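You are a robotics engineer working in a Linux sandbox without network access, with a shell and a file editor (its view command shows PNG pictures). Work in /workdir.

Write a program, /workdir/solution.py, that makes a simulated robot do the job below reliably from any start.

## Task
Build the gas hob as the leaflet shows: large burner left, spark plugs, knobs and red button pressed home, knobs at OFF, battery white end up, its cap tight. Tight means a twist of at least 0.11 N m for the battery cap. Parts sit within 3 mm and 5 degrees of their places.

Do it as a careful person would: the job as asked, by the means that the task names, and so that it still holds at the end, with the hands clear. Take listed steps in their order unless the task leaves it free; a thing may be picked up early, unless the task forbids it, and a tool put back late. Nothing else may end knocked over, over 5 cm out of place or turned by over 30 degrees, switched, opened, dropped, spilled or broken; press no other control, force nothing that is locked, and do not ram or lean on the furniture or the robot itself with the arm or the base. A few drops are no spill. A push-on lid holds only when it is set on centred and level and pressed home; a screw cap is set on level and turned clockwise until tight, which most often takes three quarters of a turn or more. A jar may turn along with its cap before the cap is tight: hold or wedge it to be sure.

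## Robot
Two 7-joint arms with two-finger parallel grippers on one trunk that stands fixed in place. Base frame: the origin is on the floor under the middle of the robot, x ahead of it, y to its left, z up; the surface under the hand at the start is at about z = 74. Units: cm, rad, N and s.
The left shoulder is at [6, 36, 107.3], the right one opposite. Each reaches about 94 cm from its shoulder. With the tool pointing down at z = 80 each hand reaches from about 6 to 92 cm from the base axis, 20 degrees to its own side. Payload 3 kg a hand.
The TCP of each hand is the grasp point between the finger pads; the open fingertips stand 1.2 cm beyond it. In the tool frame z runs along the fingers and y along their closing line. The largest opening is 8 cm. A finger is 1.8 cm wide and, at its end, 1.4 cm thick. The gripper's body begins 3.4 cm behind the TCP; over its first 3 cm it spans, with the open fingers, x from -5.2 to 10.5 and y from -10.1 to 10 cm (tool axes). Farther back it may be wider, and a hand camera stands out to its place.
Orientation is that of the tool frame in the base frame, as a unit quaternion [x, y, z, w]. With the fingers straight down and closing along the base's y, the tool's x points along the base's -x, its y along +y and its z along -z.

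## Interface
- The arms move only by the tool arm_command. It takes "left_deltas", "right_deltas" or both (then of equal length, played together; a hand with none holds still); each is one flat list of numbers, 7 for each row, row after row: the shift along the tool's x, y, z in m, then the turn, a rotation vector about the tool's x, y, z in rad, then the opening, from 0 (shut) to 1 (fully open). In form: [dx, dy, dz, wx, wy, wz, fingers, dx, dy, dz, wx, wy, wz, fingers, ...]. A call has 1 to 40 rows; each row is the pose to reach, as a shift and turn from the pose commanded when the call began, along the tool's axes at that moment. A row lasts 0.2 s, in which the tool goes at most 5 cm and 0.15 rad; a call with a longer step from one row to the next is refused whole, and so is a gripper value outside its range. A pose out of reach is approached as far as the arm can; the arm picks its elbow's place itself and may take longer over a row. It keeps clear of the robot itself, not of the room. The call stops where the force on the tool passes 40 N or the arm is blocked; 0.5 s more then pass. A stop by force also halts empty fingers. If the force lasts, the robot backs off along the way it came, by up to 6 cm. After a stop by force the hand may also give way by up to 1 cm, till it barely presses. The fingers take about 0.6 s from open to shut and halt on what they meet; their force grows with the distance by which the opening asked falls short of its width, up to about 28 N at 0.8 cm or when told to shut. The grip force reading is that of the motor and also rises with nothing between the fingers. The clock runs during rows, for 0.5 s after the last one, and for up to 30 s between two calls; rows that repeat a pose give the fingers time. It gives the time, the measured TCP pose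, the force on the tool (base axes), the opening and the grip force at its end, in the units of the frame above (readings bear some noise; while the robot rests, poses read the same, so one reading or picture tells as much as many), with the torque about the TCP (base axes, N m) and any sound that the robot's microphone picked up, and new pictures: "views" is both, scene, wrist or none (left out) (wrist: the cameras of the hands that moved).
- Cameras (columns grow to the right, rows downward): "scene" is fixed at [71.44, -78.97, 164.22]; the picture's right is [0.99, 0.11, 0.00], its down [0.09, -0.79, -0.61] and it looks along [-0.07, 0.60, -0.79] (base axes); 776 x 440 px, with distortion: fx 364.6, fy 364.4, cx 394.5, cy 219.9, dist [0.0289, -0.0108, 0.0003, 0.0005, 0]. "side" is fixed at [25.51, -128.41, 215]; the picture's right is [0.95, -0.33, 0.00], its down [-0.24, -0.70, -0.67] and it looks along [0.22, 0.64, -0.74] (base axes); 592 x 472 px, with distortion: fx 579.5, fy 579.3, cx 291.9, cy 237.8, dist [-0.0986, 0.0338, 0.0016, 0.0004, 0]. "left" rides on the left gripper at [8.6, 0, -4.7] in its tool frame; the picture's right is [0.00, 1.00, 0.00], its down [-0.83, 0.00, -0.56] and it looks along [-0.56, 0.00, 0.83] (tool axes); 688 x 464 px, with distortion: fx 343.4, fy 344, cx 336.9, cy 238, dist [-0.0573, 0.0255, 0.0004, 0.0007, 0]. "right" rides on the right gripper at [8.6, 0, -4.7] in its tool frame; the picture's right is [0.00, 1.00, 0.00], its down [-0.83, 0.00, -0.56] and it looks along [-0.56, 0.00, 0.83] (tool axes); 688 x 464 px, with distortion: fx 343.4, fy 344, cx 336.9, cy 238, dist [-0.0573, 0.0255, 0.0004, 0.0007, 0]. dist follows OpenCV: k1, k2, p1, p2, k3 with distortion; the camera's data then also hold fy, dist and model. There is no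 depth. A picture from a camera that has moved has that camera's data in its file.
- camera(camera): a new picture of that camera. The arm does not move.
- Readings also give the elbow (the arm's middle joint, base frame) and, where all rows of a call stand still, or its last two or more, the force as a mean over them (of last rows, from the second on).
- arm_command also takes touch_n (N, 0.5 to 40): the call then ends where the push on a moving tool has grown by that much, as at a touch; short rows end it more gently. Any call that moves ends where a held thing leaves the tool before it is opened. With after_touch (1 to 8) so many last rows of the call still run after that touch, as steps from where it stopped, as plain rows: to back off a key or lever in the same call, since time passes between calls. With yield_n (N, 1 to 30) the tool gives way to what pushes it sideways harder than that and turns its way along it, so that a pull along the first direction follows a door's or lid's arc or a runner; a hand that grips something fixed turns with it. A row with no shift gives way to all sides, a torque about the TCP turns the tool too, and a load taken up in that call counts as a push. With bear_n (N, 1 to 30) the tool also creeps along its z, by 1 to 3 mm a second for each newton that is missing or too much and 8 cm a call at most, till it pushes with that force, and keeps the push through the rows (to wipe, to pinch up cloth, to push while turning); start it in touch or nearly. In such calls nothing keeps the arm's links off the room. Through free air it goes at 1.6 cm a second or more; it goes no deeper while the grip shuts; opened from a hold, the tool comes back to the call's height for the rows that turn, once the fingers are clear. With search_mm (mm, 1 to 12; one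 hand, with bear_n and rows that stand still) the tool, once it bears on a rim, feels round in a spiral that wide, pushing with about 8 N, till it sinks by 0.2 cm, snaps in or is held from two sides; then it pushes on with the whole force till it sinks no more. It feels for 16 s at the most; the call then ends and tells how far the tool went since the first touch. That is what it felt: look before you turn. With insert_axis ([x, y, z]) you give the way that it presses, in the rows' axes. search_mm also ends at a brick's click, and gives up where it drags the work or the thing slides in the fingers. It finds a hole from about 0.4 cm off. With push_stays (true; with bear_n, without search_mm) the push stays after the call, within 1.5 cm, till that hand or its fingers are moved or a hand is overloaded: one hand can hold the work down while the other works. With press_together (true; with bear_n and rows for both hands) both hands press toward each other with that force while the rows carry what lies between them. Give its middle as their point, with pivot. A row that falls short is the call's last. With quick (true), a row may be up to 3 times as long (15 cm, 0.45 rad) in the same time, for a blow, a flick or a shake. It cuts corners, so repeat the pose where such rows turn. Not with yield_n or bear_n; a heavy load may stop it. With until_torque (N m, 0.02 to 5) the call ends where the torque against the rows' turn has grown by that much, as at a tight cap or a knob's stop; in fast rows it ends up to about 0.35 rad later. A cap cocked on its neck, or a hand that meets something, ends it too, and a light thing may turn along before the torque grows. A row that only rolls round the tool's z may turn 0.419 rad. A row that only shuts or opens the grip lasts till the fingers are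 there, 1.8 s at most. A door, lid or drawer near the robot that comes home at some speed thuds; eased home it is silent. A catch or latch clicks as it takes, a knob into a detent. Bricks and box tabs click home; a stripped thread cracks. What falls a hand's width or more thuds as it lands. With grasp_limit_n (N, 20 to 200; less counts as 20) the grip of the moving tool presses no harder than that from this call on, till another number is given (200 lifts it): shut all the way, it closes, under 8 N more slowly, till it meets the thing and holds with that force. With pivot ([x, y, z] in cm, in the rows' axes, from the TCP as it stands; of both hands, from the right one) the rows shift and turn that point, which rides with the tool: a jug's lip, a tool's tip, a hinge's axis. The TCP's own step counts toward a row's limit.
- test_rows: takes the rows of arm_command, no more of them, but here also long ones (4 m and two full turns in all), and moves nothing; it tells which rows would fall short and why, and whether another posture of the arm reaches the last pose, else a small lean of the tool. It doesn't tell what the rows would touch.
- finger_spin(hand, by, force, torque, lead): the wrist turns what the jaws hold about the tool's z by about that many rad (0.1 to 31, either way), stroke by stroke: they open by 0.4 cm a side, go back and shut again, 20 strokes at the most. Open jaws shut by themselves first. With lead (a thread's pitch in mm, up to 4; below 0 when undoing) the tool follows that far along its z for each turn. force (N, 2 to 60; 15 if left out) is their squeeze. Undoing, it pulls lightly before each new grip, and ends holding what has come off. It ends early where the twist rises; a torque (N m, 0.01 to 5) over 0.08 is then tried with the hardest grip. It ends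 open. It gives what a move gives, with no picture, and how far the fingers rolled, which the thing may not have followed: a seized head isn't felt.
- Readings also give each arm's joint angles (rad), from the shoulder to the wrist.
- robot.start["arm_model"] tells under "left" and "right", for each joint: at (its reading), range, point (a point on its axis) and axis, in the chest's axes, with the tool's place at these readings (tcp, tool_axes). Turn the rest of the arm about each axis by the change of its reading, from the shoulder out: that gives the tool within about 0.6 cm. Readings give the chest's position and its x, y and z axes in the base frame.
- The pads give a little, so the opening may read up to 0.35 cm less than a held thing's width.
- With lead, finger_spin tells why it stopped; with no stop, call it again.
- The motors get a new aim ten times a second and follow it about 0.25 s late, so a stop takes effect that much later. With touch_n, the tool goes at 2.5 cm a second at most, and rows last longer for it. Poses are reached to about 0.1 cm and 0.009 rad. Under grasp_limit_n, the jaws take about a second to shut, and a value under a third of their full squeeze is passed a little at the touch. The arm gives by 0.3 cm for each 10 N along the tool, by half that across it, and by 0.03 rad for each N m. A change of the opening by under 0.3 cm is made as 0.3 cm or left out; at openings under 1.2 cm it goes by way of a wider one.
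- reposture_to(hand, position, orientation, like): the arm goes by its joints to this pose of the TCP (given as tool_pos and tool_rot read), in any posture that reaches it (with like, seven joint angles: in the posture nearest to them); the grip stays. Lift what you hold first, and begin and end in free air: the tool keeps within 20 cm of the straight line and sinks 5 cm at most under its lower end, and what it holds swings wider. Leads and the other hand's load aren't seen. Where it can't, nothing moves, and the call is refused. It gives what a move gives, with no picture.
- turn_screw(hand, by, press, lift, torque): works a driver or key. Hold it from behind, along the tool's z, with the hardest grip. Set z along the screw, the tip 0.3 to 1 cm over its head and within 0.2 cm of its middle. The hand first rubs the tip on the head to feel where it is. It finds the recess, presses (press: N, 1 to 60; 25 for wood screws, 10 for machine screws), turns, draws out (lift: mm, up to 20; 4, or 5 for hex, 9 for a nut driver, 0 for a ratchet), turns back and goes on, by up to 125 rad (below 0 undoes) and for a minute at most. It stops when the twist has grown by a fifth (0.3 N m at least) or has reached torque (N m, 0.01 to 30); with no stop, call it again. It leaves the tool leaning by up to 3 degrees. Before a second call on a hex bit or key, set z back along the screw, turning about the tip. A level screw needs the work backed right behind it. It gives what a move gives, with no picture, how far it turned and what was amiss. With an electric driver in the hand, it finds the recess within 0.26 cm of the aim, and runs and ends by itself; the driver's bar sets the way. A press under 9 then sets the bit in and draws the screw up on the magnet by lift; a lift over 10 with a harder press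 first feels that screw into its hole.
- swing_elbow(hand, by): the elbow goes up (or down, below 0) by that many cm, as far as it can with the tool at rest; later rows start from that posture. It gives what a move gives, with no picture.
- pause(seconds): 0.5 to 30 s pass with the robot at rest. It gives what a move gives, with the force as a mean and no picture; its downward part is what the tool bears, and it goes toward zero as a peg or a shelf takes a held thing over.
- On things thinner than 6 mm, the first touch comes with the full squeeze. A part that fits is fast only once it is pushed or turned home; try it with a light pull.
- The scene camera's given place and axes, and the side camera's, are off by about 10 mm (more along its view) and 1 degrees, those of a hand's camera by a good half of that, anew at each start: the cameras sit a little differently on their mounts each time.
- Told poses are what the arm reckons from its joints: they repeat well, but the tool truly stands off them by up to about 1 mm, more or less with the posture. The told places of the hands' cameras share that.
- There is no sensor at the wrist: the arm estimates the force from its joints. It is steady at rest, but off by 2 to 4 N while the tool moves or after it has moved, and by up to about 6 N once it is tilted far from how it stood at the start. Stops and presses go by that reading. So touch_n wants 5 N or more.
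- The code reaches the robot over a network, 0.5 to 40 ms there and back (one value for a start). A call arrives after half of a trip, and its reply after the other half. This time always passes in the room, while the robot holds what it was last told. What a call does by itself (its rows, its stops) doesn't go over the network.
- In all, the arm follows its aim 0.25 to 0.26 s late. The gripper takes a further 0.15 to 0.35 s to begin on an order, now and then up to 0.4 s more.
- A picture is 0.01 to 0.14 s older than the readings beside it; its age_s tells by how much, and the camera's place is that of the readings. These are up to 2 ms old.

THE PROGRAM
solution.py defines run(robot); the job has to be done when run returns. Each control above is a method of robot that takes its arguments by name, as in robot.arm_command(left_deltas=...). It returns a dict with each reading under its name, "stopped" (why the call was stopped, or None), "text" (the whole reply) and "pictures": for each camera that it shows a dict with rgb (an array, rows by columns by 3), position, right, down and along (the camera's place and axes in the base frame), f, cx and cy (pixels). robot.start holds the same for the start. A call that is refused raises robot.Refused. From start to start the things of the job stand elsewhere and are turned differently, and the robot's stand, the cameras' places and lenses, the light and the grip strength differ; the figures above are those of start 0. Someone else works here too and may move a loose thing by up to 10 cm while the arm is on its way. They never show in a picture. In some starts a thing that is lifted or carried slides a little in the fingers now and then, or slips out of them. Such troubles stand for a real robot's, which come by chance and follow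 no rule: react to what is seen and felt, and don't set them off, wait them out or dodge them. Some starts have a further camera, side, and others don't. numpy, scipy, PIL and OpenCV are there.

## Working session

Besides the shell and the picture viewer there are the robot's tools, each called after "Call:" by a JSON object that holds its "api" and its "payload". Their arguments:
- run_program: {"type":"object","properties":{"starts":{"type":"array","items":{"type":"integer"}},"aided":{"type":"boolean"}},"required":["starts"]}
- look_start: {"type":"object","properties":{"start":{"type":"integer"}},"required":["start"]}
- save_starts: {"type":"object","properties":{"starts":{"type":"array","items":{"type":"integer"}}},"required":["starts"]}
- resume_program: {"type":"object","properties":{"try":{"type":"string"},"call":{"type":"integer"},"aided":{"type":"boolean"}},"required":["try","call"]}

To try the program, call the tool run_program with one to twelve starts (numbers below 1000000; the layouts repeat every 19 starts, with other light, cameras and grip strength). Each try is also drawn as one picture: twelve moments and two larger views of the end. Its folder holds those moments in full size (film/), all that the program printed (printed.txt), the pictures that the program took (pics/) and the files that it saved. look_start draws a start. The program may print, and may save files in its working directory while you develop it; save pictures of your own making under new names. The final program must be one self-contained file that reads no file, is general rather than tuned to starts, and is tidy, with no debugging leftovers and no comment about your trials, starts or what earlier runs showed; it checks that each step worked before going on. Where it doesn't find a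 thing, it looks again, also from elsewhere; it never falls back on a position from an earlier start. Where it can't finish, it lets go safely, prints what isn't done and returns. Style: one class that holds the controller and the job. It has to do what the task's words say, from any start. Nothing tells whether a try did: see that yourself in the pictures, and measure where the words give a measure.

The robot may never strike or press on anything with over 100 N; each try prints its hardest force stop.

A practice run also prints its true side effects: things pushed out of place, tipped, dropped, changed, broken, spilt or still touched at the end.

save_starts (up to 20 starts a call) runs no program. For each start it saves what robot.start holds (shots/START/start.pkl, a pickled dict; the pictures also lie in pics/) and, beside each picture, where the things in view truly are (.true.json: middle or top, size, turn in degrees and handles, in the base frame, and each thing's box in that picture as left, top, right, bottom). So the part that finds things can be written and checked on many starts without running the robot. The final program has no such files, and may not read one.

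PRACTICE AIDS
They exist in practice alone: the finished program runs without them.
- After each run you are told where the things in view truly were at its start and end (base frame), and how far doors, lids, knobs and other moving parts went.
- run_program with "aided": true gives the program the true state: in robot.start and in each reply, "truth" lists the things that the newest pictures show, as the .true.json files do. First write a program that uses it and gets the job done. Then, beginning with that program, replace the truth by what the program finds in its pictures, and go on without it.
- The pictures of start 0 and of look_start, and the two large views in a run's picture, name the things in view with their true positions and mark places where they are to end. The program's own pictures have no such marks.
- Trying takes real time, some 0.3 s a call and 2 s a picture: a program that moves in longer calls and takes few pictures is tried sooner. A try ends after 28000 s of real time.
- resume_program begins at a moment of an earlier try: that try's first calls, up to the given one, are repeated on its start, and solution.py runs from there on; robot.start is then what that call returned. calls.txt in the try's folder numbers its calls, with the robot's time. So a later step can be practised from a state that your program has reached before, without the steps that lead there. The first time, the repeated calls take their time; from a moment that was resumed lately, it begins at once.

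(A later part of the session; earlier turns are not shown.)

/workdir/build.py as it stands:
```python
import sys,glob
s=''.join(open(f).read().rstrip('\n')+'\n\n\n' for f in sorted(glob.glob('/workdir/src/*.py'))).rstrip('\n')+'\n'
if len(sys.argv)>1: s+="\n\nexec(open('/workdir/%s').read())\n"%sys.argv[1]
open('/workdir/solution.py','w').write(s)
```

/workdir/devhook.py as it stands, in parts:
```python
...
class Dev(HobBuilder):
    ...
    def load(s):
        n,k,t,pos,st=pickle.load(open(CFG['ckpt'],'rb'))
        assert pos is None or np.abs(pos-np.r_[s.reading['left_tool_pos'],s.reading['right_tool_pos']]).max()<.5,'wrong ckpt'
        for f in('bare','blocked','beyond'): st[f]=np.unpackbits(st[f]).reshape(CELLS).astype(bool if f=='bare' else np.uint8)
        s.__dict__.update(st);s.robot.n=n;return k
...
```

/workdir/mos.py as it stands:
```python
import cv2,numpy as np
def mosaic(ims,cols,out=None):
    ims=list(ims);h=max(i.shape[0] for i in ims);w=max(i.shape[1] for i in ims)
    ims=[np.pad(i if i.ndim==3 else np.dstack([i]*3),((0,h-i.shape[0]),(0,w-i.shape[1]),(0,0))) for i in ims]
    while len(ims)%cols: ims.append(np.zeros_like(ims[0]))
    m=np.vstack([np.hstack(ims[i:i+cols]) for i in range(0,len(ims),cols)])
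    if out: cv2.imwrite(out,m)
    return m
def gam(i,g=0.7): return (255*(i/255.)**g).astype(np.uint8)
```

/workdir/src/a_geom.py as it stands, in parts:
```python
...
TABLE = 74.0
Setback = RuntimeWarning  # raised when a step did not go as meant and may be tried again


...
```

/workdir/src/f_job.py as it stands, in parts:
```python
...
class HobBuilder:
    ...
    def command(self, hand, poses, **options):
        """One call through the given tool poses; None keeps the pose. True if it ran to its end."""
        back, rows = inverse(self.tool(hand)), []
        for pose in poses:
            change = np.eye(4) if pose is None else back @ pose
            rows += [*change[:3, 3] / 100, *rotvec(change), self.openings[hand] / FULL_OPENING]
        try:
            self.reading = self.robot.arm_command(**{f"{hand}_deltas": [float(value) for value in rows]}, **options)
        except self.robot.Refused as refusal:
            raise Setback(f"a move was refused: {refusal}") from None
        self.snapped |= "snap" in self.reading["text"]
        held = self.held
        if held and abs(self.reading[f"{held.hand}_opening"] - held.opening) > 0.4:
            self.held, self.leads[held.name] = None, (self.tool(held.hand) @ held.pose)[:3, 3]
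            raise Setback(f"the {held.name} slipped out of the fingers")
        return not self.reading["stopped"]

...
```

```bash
        thing, view = self.let_go(seat)
        if step.way == "press" and not self.snapped:
            view = self.press_home(hand, Record(name=step.name, pose=seen))
        if step.way == "screw":
            view = self.tighten(hand, self.track_hob(view) @ step.seat)
        if not self.sits_right(view, thing, seat):
            raise Setback(f"the {step.name} does not sit right")
        thing.fitted = True

    def persist(self, action, *arguments):
        """Try an action until it works."""
        for attempt in range(8):
            try:
                return action(*arguments)
            except Setback as setback:
                print(f"Setback: {setback}")
                self.note("SETBACK", str(setback))
                if attempt == 7:
                    raise

    def note(self, *words):
        pass

    def show(self, *words):
        pass
E
python3 - <<'E'
p='/workdir/src/e_plan.py';s=open(p).read()
s=s.replace("HOB_SKIN = skin(union(HOB, HOB_BODY))","HOB_SKIN = skin(WHOLE_HOB)")
s=s.replace('''def shoulder(hand):''','''def other_hand(hand):
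    return "left" if hand == "right" else "right"


def rest_pose(hand):
    return shift(36, 36 * HANDS[hand], 112) @ aim()


def shoulder(hand):''')
s=s.rstrip('\n')+'''


def variant_near(name, pose, other):
    return min(variants(name, pose), key=lambda variant: angle_between(variant, other))


def cheapest_turn(hand, name, hold, pose, maps):
    """The least (cost, variant of the pose) for the hand at a part, given height maps with growing margins."""
    fingers, best = finger_skin(hold.ready, hold.width), (np.inf, None)
    options = [(strain(hand, variant @ hold.pose), variant) for variant in variants(name, pose)]
    for cost, variant in sorted(options, key=lambda option: option[0]):
        if cost >= best[0]:
            break
        tool = variant @ hold.pose
        cost += max(strain(hand, shift(z=9) @ tool) - 9, 0) + 8 * abs(tool[2, 1])
        for heights, room, penalty in zip(maps, (0.15, 0.4, 0.8), (np.inf, 1.5, 0.5)):
            if headroom(heights, tool, fingers) < 0.02 or headroom(heights, tool, BODY_SKIN) < room:
                cost += penalty
                break
        if cost < best[0]:
            best = cost, variant
    return best
'''
open(p,'w').write(s)
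p='/workdir/src/b_models.py';s=open(p).read()
s=s.replace('''HOB = hob_model()


HOB_BODY = box((-12.6, -18.05, -PLATE), (9.5, 18.05, 0), bare=True)
''','''HOB = hob_model()
HOB_BODY = box((-12.6, -18.05, -PLATE), (9.5, 18.05, 0), bare=True)
WHOLE_HOB = union(HOB, HOB_BODY)
BLOCK_HOLES = [shift(0, y, 0.44) for y in (-3.58, 3.58)]
''')
open(p,'w').write(s)
p='/workdir/src/d_survey.py';s=open(p).read()
a=s.index('def slide_fit');b=s.index('def search')
s=s[:a]+'''def shows_turn(name, pose):
    """Whether a turn about the vertical changes how the thing looks."""
    return bool(KINDS[name].period) or abs(pose[2, 2]) < 0.99


def slide_fit(view, name, pose, others):
    """Refine the place and heading of a thing that rests on something level."""
    def posed(x):
        return shift(x[0], x[1]) @ spun(pose, x[2])

    x = solve(lambda x: [(view, view.pose, KINDS[name].shape, posed(x), others)], np.zeros(3),
              (0.4, 0.4, 0.15 if shows_turn(name, pose) else 1e-4), (5, 3, 2, 1.5, 1.2))
    return mark_forward(view, name, posed(x))


'''+s[b:]
s=s.replace('''    period = sort.period or (2 * np.pi if lean(rest) % np.pi > 0.1 else 0.1)
''','''    period = 2 * np.pi if abs(rest[2, 2]) < 0.99 else sort.period or 0.1
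''')
open(p,'w').write(s)
p='/workdir/src/a_geom.py';s=open(p).read()
s=s.replace('''def inverse(pose):''','''def spun(pose, yaw):
    """The pose turned about the vertical through its origin."""
    return shift(*pose[:3, 3]) @ turn(z=yaw) @ shift(*-pose[:3, 3]) @ pose


def inverse(pose):''')
open(p,'w').write(s)
p='/workdir/devhook.py';s=open(p).read()
s=s.replace("if k in('bare','blocked')","if k in('bare','blocked','beyond')").replace("for f in('bare','blocked')","for f in('bare','blocked','beyond')")
a=s.index("    else:\n        b.locate_hob()");
s=s[:a]+'''    else:
        b.persist(b.get_bearings);b.note('missing',[n for n in KINDS if b.missing(n)])
    if CFG.get('script'): return exec(open('/workdir/'+CFG['script']).read(),dict(globals(),b=b))
    try:
        for k in CFG.get('steps') or range(k0,CFG.get('end',len(STEPS))):
            b.save(k);b.note('=====',k,STEPS[k].name,'wall',round(time.time()-t0))
            b.persist(b.fit_part,STEPS[k])
        b.save(k+1)
        for h in HANDS: b.park(h)
    except Setback as e: print('GAVE UP at',k,e)
'''
open(p,'w').write(s)
p='/workdir/dev.py';s=open(p).read()
s=s.replace("for f in('bare','blocked')","for f in('bare','blocked','beyond')")
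open(p,'w').write(s)
E
python3 build.py devhook.py; echo '{}' > cfg.json; python3 -m pyflakes solution.py 2>&1 | head; python3 -c "
exec(open('/workdir/solution.py').read())"; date
```

```text
python3.13: No module named pyflakes
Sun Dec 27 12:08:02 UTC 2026
```

```bash
cd /workdir; python3 - <<'E'
p='src/a_geom.py';s=open(p).read()
s=s.replace('''Setback = RuntimeWarning  # raised when a step did not go as meant and may be tried again
''','''

class Setback(Exception):
    """A step did not go as meant; it may be tried again."""
''')
open(p,'w').write(s)
p='src/f_job.py';s=open(p).read()
s=s.replace('''        if held and abs(self.reading[f"{held.hand}_opening"] - held.opening) > 0.4:
''','''        if held and ("left the tool" in self.reading["text"] or abs(self.reading[f"{held.hand}_opening"] - held.opening) > 0.4):
''')
open(p,'w').write(s)
E
python3 build.py devhook.py
```

```text
(no output)
```

Call:
{"api": "run_program", "payload": {"starts": [21,22,23]}}

```text
start 21: the program ran to its end; ended at 330 s after 116 calls; force stops 0; side effects: none; picture: runs/022_start21/film.png
truly, at the start (base frame, cm): gas hob middle [64.1, 4.2, 78.2], turned -84.0 degrees; drip bowl middle [49.7, 30.9, 74.7], turned 3.0 degrees; large burner base middle [61.0, -39.0, 75.2], turned 172.0 degrees; large flame ring middle [74.1, 45.8, 74.5], turned -144.0 degrees; large burner cap middle [49.7, -45.3, 74.6], turned 151.0 degrees; pan support middle [65.5, 32.6, 76.7], turned -93.0 degrees; knob bezel middle [46.6, -11.1, 74.4], turned 98.0 degrees; drip bowl middle [42.9, -26.5, 74.7], turned -127.0 degrees; small burner base middle [80.3, 32.5, 75.2], turned 147.0 degrees; small flame ring middle [79.1, -36.5, 74.5], turned -132.0 degrees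; small burner cap middle [61.6, 60.9, 74.6], turned -157.0 degrees; pan support middle [65.8, -24.1, 76.7], turned -92.0 degrees; knob bezel middle [40.6, -8.3, 74.4], turned 179.0 degrees; igniter battery middle [40.1, 16.7, 76.5], turned -61.0 degrees; spark plug middle [46.7, 8.3, 76.1], turned -90.0 degrees; hob knob middle [41.1, 8.2, 75.2], turned 113.0 degrees
truly, at the end (base frame, cm): gas hob middle [64.1, 4.2, 78.2], turned -84.0 degrees; drip bowl middle [64.7, 13.2, 80.9], turned -83.0 degrees; large burner base middle [64.8, 13.2, 81.6], turned -151.0 degrees; large flame ring middle [74.1, 45.8, 74.5], turned -144.0 degrees; large burner cap middle [49.7, -45.3, 74.6], turned 151.0 degrees; pan support middle [65.5, 32.6, 76.7], turned -93.0 degrees; knob bezel middle [46.6, -11.1, 74.4], turned 98.0 degrees; drip bowl middle [66.8, -4.4, 80.9], turned -83.0 degrees; small burner base middle [80.3, 32.5, 75.2], turned 147.0 degrees; small flame ring middle [79.1, -36.5, 74.5], turned -132.0 degrees; small burner cap middle [61.6, 60.9, 74.6], turned -157.0 degrees; pan support middle [65.8, -24.1, 76.7], turned -92.0 degrees; knob bezel middle [40.6, -8.3, 74.4], turned 179.0 degrees; igniter battery middle [40.1, 16.7, 76.5], turned -61.0 degrees; spark plug middle [68.4, 13.5, 81.9], turned -83.0 degrees; hob knob middle [41.1, 8.2, 75.2], turned 113.0 degrees
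Setback: a move was refused: 32 is not a number from 1 to 30
Setback: the small burner base is not where it was
Setback: the small burner base is not where it was
Setback: the small burner base is not where it was
Setback: the small burner base is not where it was
Setback: the small burner base is not where it was
Setback: the small burner base is not where it was
Setback: the small burner base is not where it was
Setback: the small burner base is not where it was
GAVE UP at 5 the small burner base is not where it was

start 22: the program ran to its end; ended at 310 s after 126 calls; force stops 0; side effects: none; picture: runs/022_start22/film.png
truly, at the start (base frame, cm): gas hob middle [72.1, -15.4, 78.2], turned -81.0 degrees; drip bowl middle [53.3, 17.9, 74.7], turned 174.0 degrees; large burner base middle [79.1, -59.2, 75.2], turned -159.0 degrees; large flame ring middle [64.7, 34.4, 74.5], turned 91.0 degrees; large burner cap middle [59.2, -55.7, 74.6], turned -104.0 degrees; pan support middle [74.2, 19.0, 76.7], turned -99.0 degrees; knob bezel middle [51.0, 5.3, 74.4], turned -171.0 degrees; drip bowl middle [54.3, -43.1, 74.7], turned 3.0 degrees; small burner base middle [80.8, 35.6, 75.2], turned 50.0 degrees; small flame ring middle [88.0, -57.5, 74.5], turned 92.0 degrees; small burner cap middle [55.3, 32.8, 74.6], turned 50.0 degrees; pan support middle [73.3, -44.7, 76.7], turned -94.0 degrees; knob bezel middle [51.3, -68.5, 74.4], turned -150.0 degrees; igniter battery middle [50.7, -15.6, 76.5], turned -177.0 degrees; spark plug middle [54.2, -3.7, 76.1], turned -96.0 degrees; hob knob middle [46.0, -6.5, 75.2], turned -10.0 degrees
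truly, at the end (base frame, cm): gas hob middle [72.1, -15.4, 78.2], turned -81.0 degrees; drip bowl middle [75.0, -23.8, 80.9], turned -81.0 degrees; large burner base middle [72.4, -6.5, 81.6], turned -120.0 degrees; large flame ring middle [72.4, -6.6, 82.9], turned 54.0 degrees; large burner cap middle [59.2, -55.7, 74.6], turned -104.0 degrees; pan support middle [74.2, 19.0, 76.7], turned -99.0 degrees; knob bezel middle [51.0, 5.3, 74.4], turned -171.0 degrees; drip bowl middle [72.3, -6.5, 80.9], turned -81.0 degrees; small burner base middle [75.0, -23.9, 81.6], turned 0.0 degrees; small flame ring middle [88.0, -57.5, 74.5], turned 92.0 degrees; small burner cap middle [55.3, 32.8, 74.6], turned 50.0 degrees; pan support middle [73.3, -44.7, 76.7], turned -94.0 degrees; knob bezel middle [51.3, -68.5, 74.4], turned -150.0 degrees; igniter battery middle [50.7, -15.6, 76.5], turned -177.0 degrees; spark plug middle [78.7, -23.3, 81.9], turned -111.0 degrees; hob knob middle [46.0, -6.5, 75.2], turned -10.0 degrees
Setback: the small flame ring cannot be reached
Setback: the small flame ring cannot be reached
Setback: the small flame ring cannot be reached
Setback: the small flame ring cannot be reached
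Setback: the small flame ring cannot be reached
Setback: the small flame ring cannot be reached
Setback: the small flame ring cannot be reached
Setback: the small flame ring cannot be reached
GAVE UP at 7 the small flame ring cannot be reached

start 23: the program ran to its end; ended at 627 s after 239 calls; force stops 0; side effects: none; picture: runs/022_start23/film.png
truly, at the start (base frame, cm): gas hob middle [57.1, -9.5, 78.2], turned -88.0 degrees; drip bowl middle [44.9, 20.2, 74.7], turned -18.0 degrees; large burner base middle [59.1, -59.4, 75.2], turned -25.0 degrees; large flame ring middle [71.5, 42.6, 74.5], turned -78.0 degrees; large burner cap middle [48.5, -63.7, 74.6], turned -33.0 degrees; pan support middle [63.2, 19.7, 76.7], turned -77.0 degrees; knob bezel middle [38.3, 39.3, 74.4], turned 172.0 degrees; drip bowl middle [47.8, -44.6, 74.7], turned -1.0 degrees; small burner base middle [50.5, 38.8, 75.2], turned -126.0 degrees; small flame ring middle [67.6, -59.0, 74.5], turned 133.0 degrees; small burner cap middle [62.7, 35.9, 74.6], turned 86.0 degrees; pan support middle [66.4, -40.9, 76.7], turned 171.0 degrees; knob bezel middle [46.3, -33.9, 74.4], turned -25.0 degrees; igniter battery middle [35.6, -17.3, 76.5], turned 113.0 degrees; spark plug middle [40.9, -6.8, 76.1], turned -88.0 degrees; hob knob middle [40.9, 6.5, 75.2], turned -6.0 degrees
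truly, at the end (base frame, cm): gas hob middle [57.1, -9.5, 78.2], turned -88.0 degrees; drip bowl middle [58.4, -0.6, 80.9], turned -88.0 degrees; large burner base middle [58.4, -0.6, 81.6], turned 37.0 degrees; large flame ring middle [58.4, -0.6, 82.9], turned -105.0 degrees; large burner cap middle [58.4, -0.5, 83.5], turned 29.0 degrees; pan support middle [58.3, -0.6, 82.9], turned -88.0 degrees; knob bezel middle [48.6, -18.6, 80.6], turned 9.0 degrees; drip bowl middle [59.1, -18.1, 80.9], turned -88.0 degrees; small burner base middle [59.0, -18.3, 81.6], turned -168.0 degrees; small flame ring middle [59.0, -18.4, 82.9], turned 164.0 degrees; small burner cap middle [59.0, -18.3, 83.5], turned 73.0 degrees; pan support middle [59.1, -18.3, 82.9], turned -178.0 degrees; knob bezel middle [48.0, -1.0, 80.6], turned -53.0 degrees; igniter battery middle [35.6, -17.3, 76.5], turned 113.0 degrees; spark plug middle [62.1, -0.5, 81.9], turned -88.0 degrees; hob knob middle [40.9, 6.5, 75.2], turned -6.0 degrees
Setback: the bezel is not where it was
Setback: the bezel is not where it was
Setback: the bezel is not where it was
Setback: the bezel is not where it was
Setback: the bezel is not where it was
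Setback: the bezel is not where it was
Setback: the knob is not where it was
Setback: the knob is not where it was
Setback: the knob is not where it was
Setback: the knob is not where it was
Setback: the left arm was stopped on its way: stopped in row 16 (left hand): the arm was blocked; the commanded pose is now the measured one
Setback: the knob is not where it was
Setback: the left arm was stopped on its way: stopped in row 16 (left hand): the arm was blocked; the commanded pose is now the measured one
Setback: the knob is not where it was
GAVE UP at 14 the knob is not where it was
```

```bash
cd /workdir; cut -c1-200 runs/022_start21/log.txt | grep -v "stock" | head -120
```

```text
#21 missing []
#21 ===== 0 spark plug wall 154
#21 plan spark plug left 0.3 [ 47.   8.  78. -29.  -0.   0.] [ 68.  14.  84. -24.  -0.   0.]
#22 close look 0.93 [-0.08  0.1   0.  ] 0.14
#22 close look 0.84 [0.03 0.   0.  ] 0.0
#25 gripped 0.59 [ 0.05 -0.02  0.02] [-1.2, 2.5, -3.4]
#27 held 0.92 0.92 [-0.08 -0.04  0.  ] [ 0.5 -1.8  0.1]
#27 hob 0.88 434 [ 0.    0.01 -0.01] -0.02
#29 lowered [ 0.06 -0.02  0.05] [-2.4, -0.3, 2.7]
   #30 arm_command {'bear_n': 25, 'insert_axis': [-0.03538778767327396, -0.013083921496471022, 0.9992880042719743]} heard: snap
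#30 pressed [ 0.23 -0.13 -0.08] [-6.5, 0.9, 25.2]
#32 opened [ 0.2  -0.11 -0.09] [-1.7, 0.1, -2.3]
#33 hob 0.88 568 [-0.02 -0.   -0.01] -0.02
#33 check 0.89 [-0.01 -0.   -0.02] [-0.1 -0.4 -0. ]
#33 ===== 1 spark plug wall 193
#33 plan spark plug right 0.34 [47.  1. 78. 30. -0.  0.] [70. -4. 84. 21. -0.  0.]
#35 close look 0.86 [ 0.08 -0.09  0.  ] 0.04
#35 close look 0.86 [0.03 0.01 0.  ] 0.0
#38 gripped 0.6 [-0.02  0.04  0.03] [1.1, -1.5, 0.5]
#40 held 0.97 0.97 [-0.08 -0.01  0.  ] [ 0.1 -1.5  0. ]
#40 hob 0.9 324 [0.07 0.   0.  ] 0.08
#42 lowered [0.03 0.07 0.09] [-0.5, -2.4, 3.5]
#43 pressed [ 0.36  0.19 -0.06] [-2.4, -5.1, 24.5]
#45 opened [0.45 0.22 0.04] [0.6, -1.6, -1.4]
#49 SETBACK a move was refused: 32 is not a number from 1 to 30
#49 plan spark plug right 0.38 [70. -4. 84. 21. -0.  0.] [70. -4. 84. 21. -0.  0.]
#50 close look 0.95 [0.1  0.03 0.  ] 0.41
#55 gripped 0.62 [ 0.    0.02 -0.02] [-0.7, -0.7, 0.3]
#57 held 0.92 0.92 [-0.1   0.01 -0.01] [-0.2 -1.  -0. ]
#57 hob 0.9 326 [0.07 0.   0.  ] 0.06
#59 lowered [ 0.06  0.05 -0.02] [-1.1, -2.6, 3.7]
   #60 arm_command {'bear_n': 25, 'insert_axis': [-0.01843546686038716, 0.0005623497815641326, 0.9998298941941888]} heard: snap
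#60 pressed [ 0.27  0.15 -0.25] [-5.0, -4.6, 24.5]
#62 opened [ 0.31  0.14 -0.25] [-0.4, -2.1, 0.1]
#63 hob 0.92 472 [ 0.07 -0.03 -0.  ] 0.07
#63 check 0.94 [-0.   -0.01 -0.02] [-0.1 -0.1  0. ]
#63 ===== 2 drip bowl wall 251
#63 plan drip bowl left 0.65 [50. 31. 76. 63. -0.  0.] [ 65.  13.  82. -24.  -0.   0.]
#65 close look 0.94 [0.01 0.09 0.  ] 0.04
#68 gripped 7.23 [-0.01 -0.04  0.01] [-2.9, 0.9, -4.2]
#70 held 0.88 0.88 [ 0.04 -0.01  0.03] [ 0.2 -0.1 -0.1]
#70 hob 0.89 313 [-0.02 -0.01 -0.  ] -0.01
#72 lowered [ 0.04  0.02 -0.05] [-2.4, 0.4, -0.9]
#73 opened [ 0.01  0.04 -0.11] [-2.2, 0.3, -1.9]
#74 hob 0.85 703 [-0.01 -0.01 -0.01] -0.01
#74 check 0.94 [-0.    0.05 -0.02] [-0.   0.1 -0.1]
#74 ===== 3 drip bowl wall 286
#74 plan drip bowl right 0.32 [ 43. -27.  76.  -7.  -0.   0.] [67. -4. 82. 36. -0.  0.]
#76 close look 0.95 [ 0.02 -0.01  0.  ] 0.16
#83 gripped 7.24 [-0.04 -0.05  0.03] [-0.4, -1.8, -0.8]
#85 held 0.93 0.93 [ 0.04 -0.01  0.02] [-0.1 -0.1  0.1]
#85 hob 0.88 320 [ 0.08 -0.01  0.  ] 0.05
#87 lowered [ 0.05 -0.    0.02] [-2.2, -2.0, 2.0]
#88 opened [ 0.11 -0.03 -0.05] [-0.4, -2.3, 0.2]
#89 hob 0.85 674 [0.06 0.01 0.  ] 0.08
#89 check 0.95 [ 0.07  0.01 -0.01] [ 0.1 -0.   0.2]
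#89 ===== 4 large burner base wall 322
#89 plan large burner base right 2.23 [ 61. -39.  76.  -0.  -0.   0.] [65. 13. 82. 36. -0.  0.]
#90 close look 0.91 [ 0.   -0.05  0.  ] 0.0
#93 gripped 5.29 [0.03 0.04 0.02] [1.1, -3.7, 1.9]
#95 held 0.94 0.94 [ 0.05 -0.   -0.03] [-0.1 -0.1 -0. ]
#95 hob 0.9 271 [ 0.07 -0.01 -0.  ] 0.03
#98 lowered [-0.04  0.05  0.07] [-1.1, -2.3, 1.8]
#99 opened [ 0.04  0.05 -0.13] [-0.7, -3.1, -1.4]
#100 hob 0.86 342 [ 0.07 -0.01  0.  ] 0.03
#100 check 0.95 [0.04 0.03 0.11] [ 0.1 -0.1 -0. ]
#100 ===== 5 small burner base wall 352
#100 plan small burner base left 2.86 [ 80.  33.  76. -30.  20.   0.] [ 66.  -4.  83. -39.  20.  -0.]
#102 close look 0.37 [ 0.06 -0.02  0.  ] 0.0
#102 SETBACK the small burner base is not where it was
#103 sighted small burner base 0.87 [80.2 32.5 74. ] 0.0
#103 plan small burner base left 2.86 [ 80.  33.  76. -30.  20.   0.] [ 66.  -4.  83. -39.  20.  -0.]
#104 close look 0.39 [0.01 0.01 0.  ] 0.0
#104 SETBACK the small burner base is not where it was
#105 sighted small burner base 0.84 [80.2 32.5 74. ] 0.0
#105 plan small burner base left 2.86 [ 80.  33.  76. -30.  20.  -0.] [ 66.  -4.  83. -39.  20.  -0.]
#106 close look 0.42 [0.01 0.01 0.  ] 0.0
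#106 SETBACK the small burner base is not where it was
#107 sighted small burner base 0.83 [80.3 32.5 74. ] 0.0
#107 plan small burner base left 2.86 [ 80.  33.  76. -30.  20.  -0.] [ 66.  -4.  83. -39.  20.  -0.]
#108 close look 0.42 [0.01 0.05 0.  ] 0.0
#108 SETBACK the small burner base is not where it was
#109 sighted small burner base 0.88 [80.2 32.5 74. ] 0.0
#109 plan small burner base left 2.86 [ 80.  33.  76. -30.  20.   0.] [ 66.  -4.  83. -39.  20.  -0.]
#110 close look 0.41 [0.04 0.01 0.  ] 0.0
#110 SETBACK the small burner base is not where it was
#111 sighted small burner base 0.84 [80.2 32.5 74. ] 0.0
#111 plan small burner base left 2.86 [ 80.  33.  76. -30.  20.   0.] [ 66.  -4.  83. -39.  20.  -0.]
#112 close look 0.43 [0.01 0.02 0.  ] 0.0
#112 SETBACK the small burner base is not where it was
#113 sighted small burner base 0.87 [80.3 32.5 74. ] 0.0
#113 plan small burner base left 2.86 [ 80.  33.  76. -30.  20.   0.] [ 66.  -4.  83. -39.  20.  -0.]
#114 close look 0.4 [0.01 0.04 0.  ] 0.0
#114 SETBACK the small burner base is not where it was
#115 sighted small burner base 0.82 [80.2 32.5 74. ] 0.0
#115 plan small burner base left 2.86 [ 80.  33.  76. -30.  20.   0.] [ 66.  -4.  83. -39.  20.  -0.]
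#116 close look 0.4 [ 0.04 -0.    0.  ] 0.0
#116 SETBACK the small burner base is not where it was
```

```bash
cd /workdir; cut -c1-170 runs/022_start23/log.txt | grep -v "stock\| hob 0\|gripped\|opened" | sed -n '1,200p'
```

```text
#21 missing []
#21 ===== 0 spark plug wall 148
#21 plan spark plug right 0.29 [41. -7. 78. 31. -0.  0.] [62. -1. 84. 32. -0.  0.]
#23 close look 0.81 [-0.03  0.04  0.  ] 0.13
#23 close look 0.75 [0.   0.01 0.  ] 0.0
#28 held 0.94 0.94 [-0.07  0.02  0.  ] [-0.4 -1.2 -0.1]
#30 lowered [0.04 0.08 0.04] [-0.4, 1.0, 6.1]
   #31 arm_command {'bear_n': 25, 'insert_axis': [-0.02417174662072621, -0.0027804309667998554, 0.9997039541128875]} heard: snap
#31 pressed [ 0.18  0.19 -0.1 ] [-4.9, -2.8, 24.6]
#34 check 0.95 [-0.    0.   -0.02] [ 0.2 -0.1  0. ]
#34 ===== 1 spark plug wall 191
#34 plan spark plug right 0.27 [ 41. -14.  78.  17.  -0.   0.] [ 63. -18.  84.  17.  -0.   0.]
#35 close look 0.79 [-0.03 -0.02  0.  ] 0.0
#35 close look 0.81 [0.03 0.02 0.  ] 0.0
#41 held 0.9 0.9 [-0.04 -0.01  0.  ] [ 0.3 -1.2  0. ]
#44 lowered [0.02 0.   0.05] [-0.2, -0.4, 4.5]
   #45 arm_command {'bear_n': 25, 'insert_axis': [-0.02401760251647239, -0.001620758498989774, 0.9997102219699715]} heard: snap
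#45 pressed [ 0.17  0.06 -0.12] [-5.6, -0.2, 25.7]
#48 check 0.93 [-0.    0.02 -0.02] [ 0.3 -0.   0. ]
#48 ===== 2 drip bowl wall 220
#48 plan drip bowl right 0.44 [45. 20. 76. 72. -0.  0.] [58. -1. 82.  2. -0.  0.]
#49 close look 0.89 [0.06 0.22 0.  ] 0.1
#54 held 0.91 0.91 [-0.    0.01  0.01] [ 0.  -0.1  0.2]
#57 lowered [-0.02  0.    0.04] [0.7, -0.5, 3.1]
#59 check 0.88 [ 0.07 -0.03 -0.01] [-0.1 -0.1  0.2]
#59 ===== 3 drip bowl wall 252
#59 plan drip bowl right 0.79 [ 48. -45.  76.  59.  -0.   0.] [ 59. -18.  82. -28.  -0.   0.]
#60 close look 0.94 [0.01 0.05 0.  ] 0.02
#66 held 0.9 0.9 [ 0.02  0.01 -0.01] [ 0.1 -0.2 -0.1]
#70 lowered [0.02 0.06 0.03] [-1.2, -1.6, 5.7]
#73 check 0.92 [ 0.05  0.06 -0.01] [-0.   0.  -0.2]
#73 ===== 4 large burner base wall 285
#73 plan large burner base right 1.82 [ 59. -59.  76. -30.  -0.   0.] [58. -1. 82. 32. -0.  0.]
#74 close look 0.82 [-0.02  0.08  0.  ] 0.0
#80 held 0.9 0.9 [ 0.04  0.01 -0.02] [-0.2 -0.1 -0. ]
#83 lowered [-0.01  0.05  0.07] [-1.2, -1.7, 3.1]
#85 check 0.86 [0.03 0.02 0.09] [-0.3  0.1  0. ]
#85 ===== 5 small burner base wall 321
#85 plan small burner base left 1.14 [51. 39. 76. -0. -0.  0.] [ 59. -18.  82. -43.  -0.   0.]
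#87 close look 0.58 [-0.04  0.06  0.  ] 0.0
#92 held 0.84 0.84 [-0.    0.    0.06] [-0.1 -0.3 -0. ]
#95 lowered [0.03 0.02 0.  ] [-0.7, 0.7, 3.6]
#97 check 0.89 [ 0.04 -0.05  0.07] [-0.3 -0.2 -0. ]
#97 ===== 6 large flame ring wall 354
#97 plan large flame ring left 0.35 [72. 42. 75.  0. -0.  0.] [ 58.  -1.  84. -28.  -0.   0.]
#98 close look 0.72 [0.03 0.11 0.  ] 0.0
#103 held 0.7 0.7 [0.04 0.01 0.06] [-0.   0.1  0. ]
#105 lowered [ 0.05  0.02 -0.02] [-0.6, 0.5, 3.0]
#107 check 0.84 [ 0.06 -0.02  0.05] [-0.1 -0.1 -0. ]
#107 ===== 7 small flame ring wall 382
#107 plan small flame ring right 0.32 [ 68. -59.  75. -15.  -0.   0.] [ 59. -18.  84.  17.  -0.   0.]
#109 close look 0.85 [0.02 0.06 0.  ] 0.0
#116 held 0.75 0.75 [0.05 0.01 0.  ] [ 0.1 -0.4 -0. ]
#118 lowered [ 0.04 -0.06  0.04] [-0.5, -0.4, 5.0]
#121 check 0.93 [ 0.06 -0.08  0.04] [ 0.2  0.2 -0. ]
#121 ===== 8 large burner cap wall 412
#121 plan large burner cap right 0.29 [ 48. -64.  75. -30.  -0.   0.] [58. -1. 84. 32. -0.  0.]
#122 close look 0.91 [-0.    0.05  0.  ] 0.0
#131 held 0.85 0.85 [ 0.06 -0.    0.01] [0.  0.2 0. ]
#135 lowered [-0.    0.09  0.05] [-1.2, 0.5, 2.7]
#137 check 0.89 [0.05 0.05 0.02] [-0.2 -0.1  0. ]
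#137 ===== 9 small burner cap wall 444
#137 plan small burner cap left 0.73 [ 63.  36.  75. -30.  -0.   0.] [ 59. -18.  84. -43.  -0.   0.]
#139 close look 0.78 [0.05 0.13 0.  ] 0.0
#146 held 0.79 0.79 [0.03 0.01 0.02] [-0.2 -0.1  0. ]
#150 lowered [-0.   -0.06  0.04] [1.9, -0.5, 5.2]
#153 check 0.79 [-0.03 -0.1   0.08] [ 0.1 -2.9 -0. ]
#153 ===== 10 pan support wall 480
#153 plan pan support left 0.49 [66. 20. 80. 12. -0.  0.] [61. -1. 86.  2. -0.  0.]
#154 close look 0.74 [0.02 0.15 0.  ] 0.0
#162 held 0.6 0.6 [-0.01 -0.01  0.02] [0.  0.1 0.4]
#166 lowered [-0.01  0.01 -0.02] [0.3, 0.6, 2.0]
#168 check 0.82 [-0.03 -0.02 -0.02] [-0.1 -0.  -0.2]
#168 ===== 11 pan support wall 531
#168 plan pan support right 0.31 [ 64. -41.  80.  -9.  -0.   0.] [ 56. -18.  86.   2.  -0.   0.]
#170 close look 0.79 [-0.    0.02  0.  ] 0.03
#177 held 0.76 0.76 [0.06 0.   0.01] [-0.1  0.   0.3]
#180 lowered [ 0.03 -0.05  0.02] [-1.7, -2.5, 3.4]
#182 check 0.85 [-0.08  0.06 -0.03] [ 0.1  0.1 -0.2]
#182 ===== 12 bezel wall 632
#182 plan bezel right 0.87 [ 46. -34.  75.  30.  10.   0.] [48. -1. 82. 17. 10.  0.]
#183 close look 0.0 [0.01 0.06 0.  ] 0.0
#183 SETBACK the bezel is not where it was
#184 sighted bezel 0.96 [ 46.3 -34.   74. ] 0.0
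#184 plan bezel right 0.87 [ 46. -34.  75.  30.  10.   0.] [48. -1. 82. 17. 10.  0.]
#185 close look 0.0 [-0.03  0.04  0.  ] 0.0
#185 SETBACK the bezel is not where it was
#186 sighted bezel 0.97 [ 46.3 -34.   74. ] 0.0
#186 plan bezel right 0.87 [ 46. -34.  75.  30.  10.   0.] [48. -1. 82. 17. 10.  0.]
#187 close look 0.0 [-0.01  0.08  0.  ] 0.0
#187 SETBACK the bezel is not where it was
#188 sighted bezel 0.96 [ 46.3 -34.   74. ] 0.0
#188 plan bezel right 0.87 [ 46. -34.  75.  30.  10.   0.] [48. -1. 82. 17. 10.  0.]
#189 close look 0.0 [-0.    0.04  0.  ] 0.0
#189 SETBACK the bezel is not where it was
#190 sighted bezel 0.96 [ 46.3 -34.   74. ] 0.0
#190 plan bezel right 0.87 [ 46. -34.  75.  30.  10.   0.] [48. -1. 82. 17. 10.  0.]
#191 close look 0.0 [0.   0.05 0.  ] 0.0
#191 SETBACK the bezel is not where it was
#192 sighted bezel 0.97 [ 46.3 -34.   74. ] 0.0
#192 plan bezel right 0.87 [ 46. -34.  75.  30.  10.  -0.] [48. -1. 82. 17. 10.  0.]
#193 close look 0.0 [-0.02  0.04  0.  ] 0.0
#193 SETBACK the bezel is not where it was
#194 sighted bezel 0.97 [ 46.3 -34.   74. ] 0.0
#194 plan bezel right 0.96 [ 46. -34.  75.  45.  10.   0.] [48. -1. 82. 17. 10.  0.]
#195 close look 0.51 [-0.04  0.06  0.  ] 0.0
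#200 held 0.8 0.8 [ 0.01  0.01 -0.01] [ 0.  -0.5 -0.1]
#202 lowered [ 0.03  0.06 -0.01] [-0.2, -1.7, 3.3]
#204 check 0.88 [0.01 0.02 0.09] [-0.1 -0.3  0. ]
#204 ===== 13 bezel wall 709
#204 plan bezel left 1.76 [ 38.  39.  75.  -0. -10.  -0.] [  49.  -19.   82. -163.  -10.    0.]
#206 close look 0.73 [0.01 0.08 0.  ] 0.0
#213 held 0.84 0.84 [0.04 0.01 0.01] [-0.1 -0.1 -0.1]
#215 lowered [0.05 0.07 0.  ] [2.4, 2.1, 4.4]
#218 check 0.9 [ 0.02 -0.05  0.08] [ 0.7 -0.6  0. ]
#218 ===== 14 knob wall 741
#218 plan knob left 3.18 [ 40. -20.  75.   4.  10.  -0.] [ 48.  -1.  83. -28.  10.  -0.]
#219 close look 0.29 [-0.02 -0.03  0.  ] 0.7
#219 SETBACK the knob is not where it was
#221 sighted knob 0.99 [ 40.5 -20.4  74. ] 0.0
#221 plan knob left 3.2 [ 40. -20.  75.   6.  10.   0.] [ 48.  -1.  83. -28.  10.  -0.]
#223 close look 0.11 [ 0.03 -0.02  0.  ] 1.21
#223 SETBACK the knob is not where it was
#225 sighted knob 0.94 [ 40.5 -20.4  74. ] 0.0
#225 plan knob left 3.19 [ 40. -20.  75.   5.  10.  -0.] [ 48.  -1.  83. -28.  10.  -0.]
#227 close look 0.04 [-0.01 -0.    0.  ] 0.33
#227 SETBACK the knob is not where it was
#229 sighted knob 1.0 [ 40.5 -20.4  74. ] 0.0
#229 plan knob left 3.19 [ 40. -20.  75.   5.  10.   0.] [ 48.  -1.  83. -28.  10.  -0.]
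#231 close look 0.1 [0.01 0.03 0.  ] 0.26
#231 SETBACK the knob is not where it was
   #232 arm_command {} the left forearm leant on something, up to 11 N | stopped in row 16 (left hand): the arm was blocked; the commanded pose is now the measured one
#232 SETBACK the left arm was stopped on its way: stopped in row 16 (left hand): the arm was blocked; the commanded pose is now the measured one
   #233 arm_command {'views': 'wrist'} the left forearm leant on something, up to 5 N
#233 sighted knob 0.96 [ 40.5 -20.4  74. ] 0.0
#233 plan knob left 3.19 [ 40. -20.  75.   5.  10.   0.] [ 48.  -1.  83. -28.  10.  -0.]
   #234 arm_command {} the left forearm leant on something, up to 12 N
#235 close look 0.09 [-0.05 -0.06  0.  ] 0.33
#235 SETBACK the knob is not where it was
   #236 arm_command {} the left forearm leant on something, up to 26 N | stopped in row 16 (left hand): the arm was blocked; the commanded pose is now the measured one
#236 SETBACK the left arm was stopped on its way: stopped in row 16 (left hand): the arm was blocked; the commanded pose is now the measured one
#237 sighted knob 0.98 [ 40.5 -20.4  74. ] 0.0
#237 plan knob left 3.18 [ 40. -20.  75.   4.  10.   0.] [ 48.  -1.  83. -28.  10.  -0.]
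#239 close look 0.13 [-0.03 -0.03  0.  ] 0.36
#239 SETBACK the knob is not where it was
```

```bash
cd /workdir; python3 - <<'E'
import glob,cv2
from mos import mosaic
F=[]
for r,ns in (('022_start21',(102,103,104)),):
    for n in ns: F+=glob.glob('runs/%s/show_%03d_*'%(r,n))
import re
for l in open('runs/022_start23/log.txt'):
    m=re.match(r'#(\d+) close look ([\d.]+)',l)
    if m and float(m[2])<.7: F+=glob.glob('runs/022_start23/show_%03d_*'%int(m[1]))[:1]
mosaic([cv2.imread(f) for f in F[:15]],5,'v/a.png')
E
```

```text
(no output)
```

View /workdir/v/a.png

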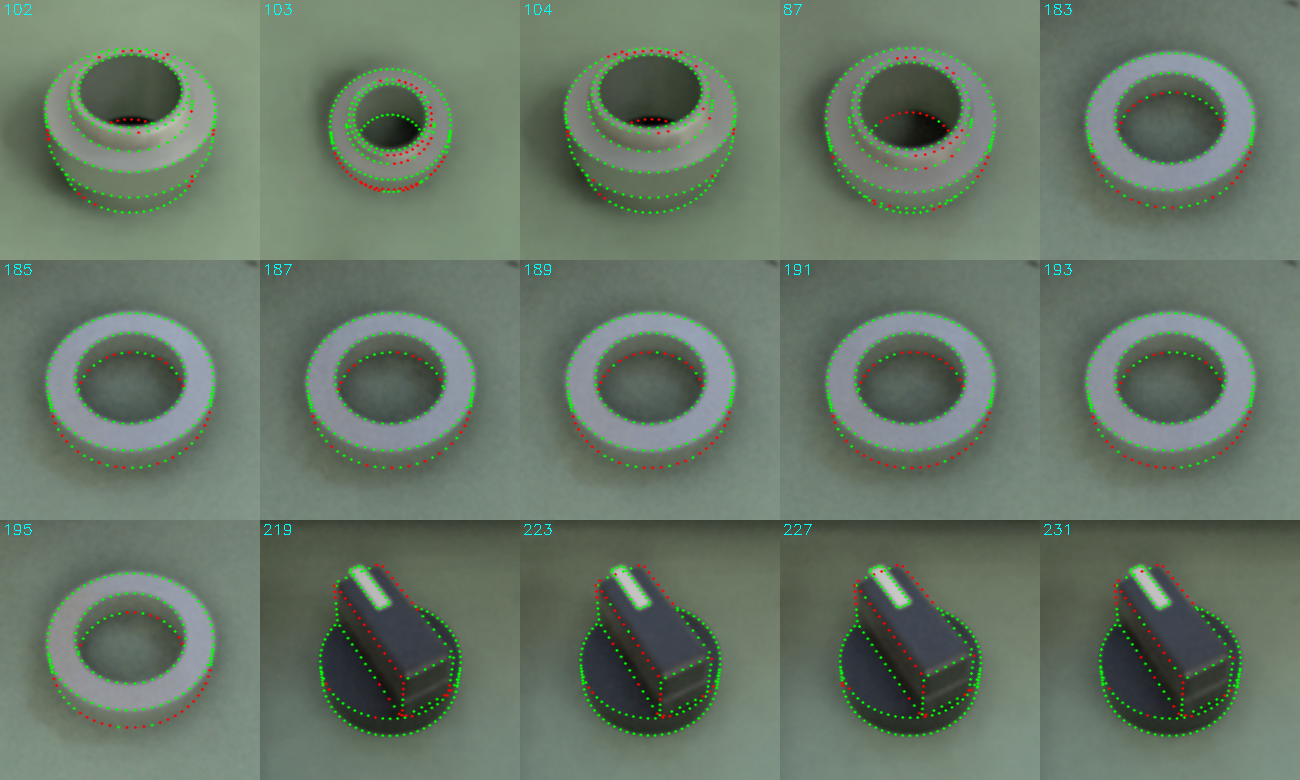

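```bash
cd /workdir; python3 - <<'E'
import pickle,glob
for f in sorted(glob.glob('runs/022_start23/view_*.pkl')):
    p,r,st=pickle.load(open(f,'rb'))
    n=int(f[-7:-4])
    if n>180 or n%3==0: print(n,r['left_tool_pos'],r['left_elbow'],r['left_joint angles'],'|',r['right_elbow'])
E
ls runs/022_start23/film
```

```text
3 [36.01, 35.95, 112.02] [-11.69, 41.8, 134.21] [0.236, -0.855, -0.187, 2.665, -0.147, 1.326, 0.145] | [15.8, -32.2, 138.22]
6 [36.01, 35.97, 112.03] [-11.69, 41.8, 134.21] [0.236, -0.855, -0.187, 2.665, -0.147, 1.326, 0.145] | [28.2, -29.4, 130.29]
9 [36.0, 35.94, 112.03] [-11.69, 41.8, 134.21] [0.236, -0.855, -0.187, 2.665, -0.147, 1.326, 0.145] | [-1.9, -30.69, 138.51]
15 [46.88, -5.72, 89.79] [17.8, 23.6, 135.08] [0.81, 0.297, -0.005, 2.231, -0.607, 0.442, 1.34] | [-11.39, -28.11, 133.81]
18 [56.43, -4.45, 95.91] [24.7, 27.49, 132.69] [0.218, 0.45, 0.548, 1.834, -0.499, 0.925, -1.597] | [-11.5, -28.1, 133.7]
21 [62.31, 32.5, 101.43] [23.51, 35.21, 134.88] [0.033, 0.311, 0.024, 1.756, 0.012, 1.424, 0.052] | [-11.51, -28.1, 133.8]
48 [36.03, 35.79, 112.09] [-11.91, 36.19, 134.6] [0.014, -0.838, -0.002, 2.665, -0.009, 1.318, 0.014] | [25.9, -36.71, 133.2]
54 [36.05, 35.76, 112.09] [-11.91, 36.19, 134.6] [0.014, -0.836, 0.0, 2.663, -0.009, 1.316, 0.016] | [29.1, -29.4, 129.4]
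60 [36.04, 35.77, 112.09] [-11.91, 36.19, 134.6] [0.014, -0.836, 0.0, 2.663, -0.009, 1.316, 0.016] | [16.9, -41.1, 137.69]
66 [36.04, 35.8, 112.08] [-11.91, 36.19, 134.6] [0.014, -0.836, -0.002, 2.665, -0.009, 1.316, 0.014] | [25.61, -35.51, 133.41]
87 [50.61, 38.69, 84.97] [18.7, 36.51, 137.4] [-0.005, 0.143, -0.052, 2.581, 0.019, 0.412, -0.075] | [-11.49, -26.41, 133.19]
153 [59.06, -18.39, 92.16] [26.8, 15.7, 122.3] [0.752, 0.84, 0.072, 1.187, -0.072, 1.114, 0.077] | [-11.3, -29.09, 134.09]
162 [61.35, -0.64, 88.38] [25.31, 21.7, 129.41] [0.67, 0.572, -0.096, 1.758, 0.077, 0.817, 0.578] | [-11.3, -29.09, 134.09]
168 [61.28, -0.55, 93.59] [23.8, 22.89, 131.28] [0.668, 0.49, -0.096, 1.744, 0.059, 0.911, 0.579] | [-11.3, -29.09, 134.09]
177 [36.0, 35.86, 112.21] [-11.0, 45.79, 133.39] [0.394, -0.883, -0.305, 2.656, -0.244, 1.354, 0.253] | [22.09, -34.39, 135.71]
182 [35.99, 35.85, 112.21] [-11.0, 45.79, 133.39] [0.394, -0.883, -0.305, 2.656, -0.244, 1.354, 0.253] | [18.6, -33.9, 137.3]
183 [36.0, 35.83, 112.21] [-11.0, 45.79, 133.39] [0.394, -0.883, -0.305, 2.656, -0.244, 1.354, 0.253] | [16.32, -35.79, 138.3]
184 [35.99, 35.85, 112.21] [-11.0, 45.79, 133.39] [0.394, -0.883, -0.305, 2.656, -0.244, 1.354, 0.253] | [9.71, -34.1, 139.7]
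185 [36.0, 35.84, 112.21] [-11.0, 45.79, 133.39] [0.394, -0.883, -0.305, 2.656, -0.244, 1.354, 0.253] | [16.2, -35.6, 138.29]
186 [35.99, 35.85, 112.21] [-11.0, 45.79, 133.39] [0.394, -0.883, -0.305, 2.656, -0.244, 1.354, 0.253] | [9.7, -34.81, 139.69]
187 [36.0, 35.85, 112.21] [-11.0, 45.79, 133.39] [0.394, -0.883, -0.305, 2.656, -0.244, 1.354, 0.253] | [16.19, -35.21, 138.3]
188 [36.0, 35.85, 112.21] [-11.0, 45.79, 133.39] [0.394, -0.883, -0.305, 2.656, -0.244, 1.354, 0.253] | [9.89, -35.41, 139.7]
189 [36.0, 35.86, 112.21] [-11.02, 45.7, 133.39] [0.394, -0.883, -0.305, 2.656, -0.244, 1.354, 0.253] | [16.1, -34.9, 138.31]
190 [35.99, 35.84, 112.21] [-11.02, 45.7, 133.39] [0.394, -0.883, -0.305, 2.656, -0.244, 1.354, 0.253] | [9.68, -36.01, 139.81]
191 [36.0, 35.89, 112.21] [-11.02, 45.7, 133.39] [0.393, -0.883, -0.305, 2.656, -0.244, 1.354, 0.253] | [16.18, -34.49, 138.29]
192 [36.0, 35.84, 112.21] [-11.02, 45.7, 133.39] [0.394, -0.883, -0.305, 2.656, -0.243, 1.354, 0.253] | [9.59, -36.7, 139.71]
193 [36.0, 35.86, 112.21] [-11.02, 45.7, 133.39] [0.393, -0.883, -0.305, 2.656, -0.243, 1.354, 0.253] | [16.2, -34.01, 138.3]
194 [36.0, 35.85, 112.21] [-11.02, 45.7, 133.39] [0.393, -0.883, -0.304, 2.656, -0.243, 1.354, 0.253] | [9.79, -37.39, 139.71]
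195 [36.0, 35.86, 112.21] [-11.02, 45.7, 133.39] [0.393, -0.883, -0.304, 2.656, -0.243, 1.354, 0.253] | [16.2, -34.1, 138.31]
200 [36.01, 35.88, 112.2] [-11.01, 45.72, 133.49] [0.393, -0.881, -0.305, 2.656, -0.243, 1.354, 0.251] | [18.61, -23.3, 134.58]
204 [36.02, 35.86, 112.2] [-11.01, 45.72, 133.49] [0.393, -0.881, -0.304, 2.656, -0.243, 1.354, 0.251] | [16.71, -25.61, 136.29]
206 [38.45, 39.15, 84.48] [12.0, 38.22, 139.3] [0.492, -0.079, -0.611, 2.843, -0.12, 0.538, -0.002] | [-10.71, -47.7, 132.8]
213 [48.5, -18.73, 84.86] [21.2, 14.39, 126.5] [0.972, 0.688, -0.04, 1.679, -0.223, 0.719, -1.747] | [-10.71, -47.7, 132.8]
218 [48.38, -18.71, 89.58] [20.4, 15.79, 128.61] [0.956, 0.606, -0.016, 1.682, -0.232, 0.801, -1.751] | [-10.71, -47.7, 132.8]
219 [40.46, -20.48, 84.51] [10.81, 10.39, 127.01] [1.546, 0.696, -0.538, 1.829, 0.297, 0.644, 0.967] | [-10.7, -47.59, 132.79]
221 [35.96, 36.02, 112.09] [-4.0, 61.3, 125.41] [0.998, -1.173, -0.696, 2.615, -0.637, 1.592, 0.67] | [7.98, -38.08, 139.81]
223 [40.29, -20.53, 84.64] [10.29, 10.2, 126.9] [1.576, 0.705, -0.569, 1.824, 0.318, 0.661, 0.986] | [-10.79, -47.79, 132.7]
225 [36.01, 36.08, 111.87] [-3.6, 61.89, 124.58] [1.019, -1.197, -0.716, 2.618, -0.656, 1.6, 0.688] | [8.0, -38.08, 139.8]
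227 [40.11, -20.38, 84.23] [9.41, 9.81, 126.42] [1.621, 0.726, -0.614, 1.829, 0.379, 0.661, 0.935] | [-10.69, -48.1, 132.61]
229 [35.82, 35.98, 112.26] [-2.79, 62.71, 123.89] [1.058, -1.223, -0.717, 2.608, -0.674, 1.637, 0.717] | [7.9, -38.1, 139.8]
231 [40.38, -20.4, 84.42] [8.51, 9.3, 125.88] [1.67, 0.756, -0.675, 1.819, 0.457, 0.684, 0.883] | [-10.5, -48.09, 132.71]
233 [35.92, 35.53, 111.87] [-2.29, 63.2, 123.31] [1.079, -1.241, -0.733, 2.616, -0.682, 1.628, 0.731] | [7.8, -38.19, 139.8]
235 [40.42, -20.29, 84.35] [8.4, 9.18, 125.8] [1.676, 0.757, -0.682, 1.82, 0.459, 0.684, 0.887] | [-10.31, -48.21, 132.79]
237 [36.22, 34.43, 111.13] [-2.6, 62.32, 124.7] [1.056, -1.192, -0.724, 2.639, -0.665, 1.564, 0.73] | [8.0, -38.11, 139.79]
239 [40.38, -20.37, 84.47] [8.89, 9.51, 126.2] [1.653, 0.74, -0.653, 1.827, 0.426, 0.667, 0.89] | [-10.5, -48.4, 132.6]
00_0s.png
01_27s.png
02_61s.png
03_93s.png
04_137s.png
05_174s.png
06_220s.png
07_278s.png
08_347s.png
09_408s.png
10_520s.png
11_627s.png
```

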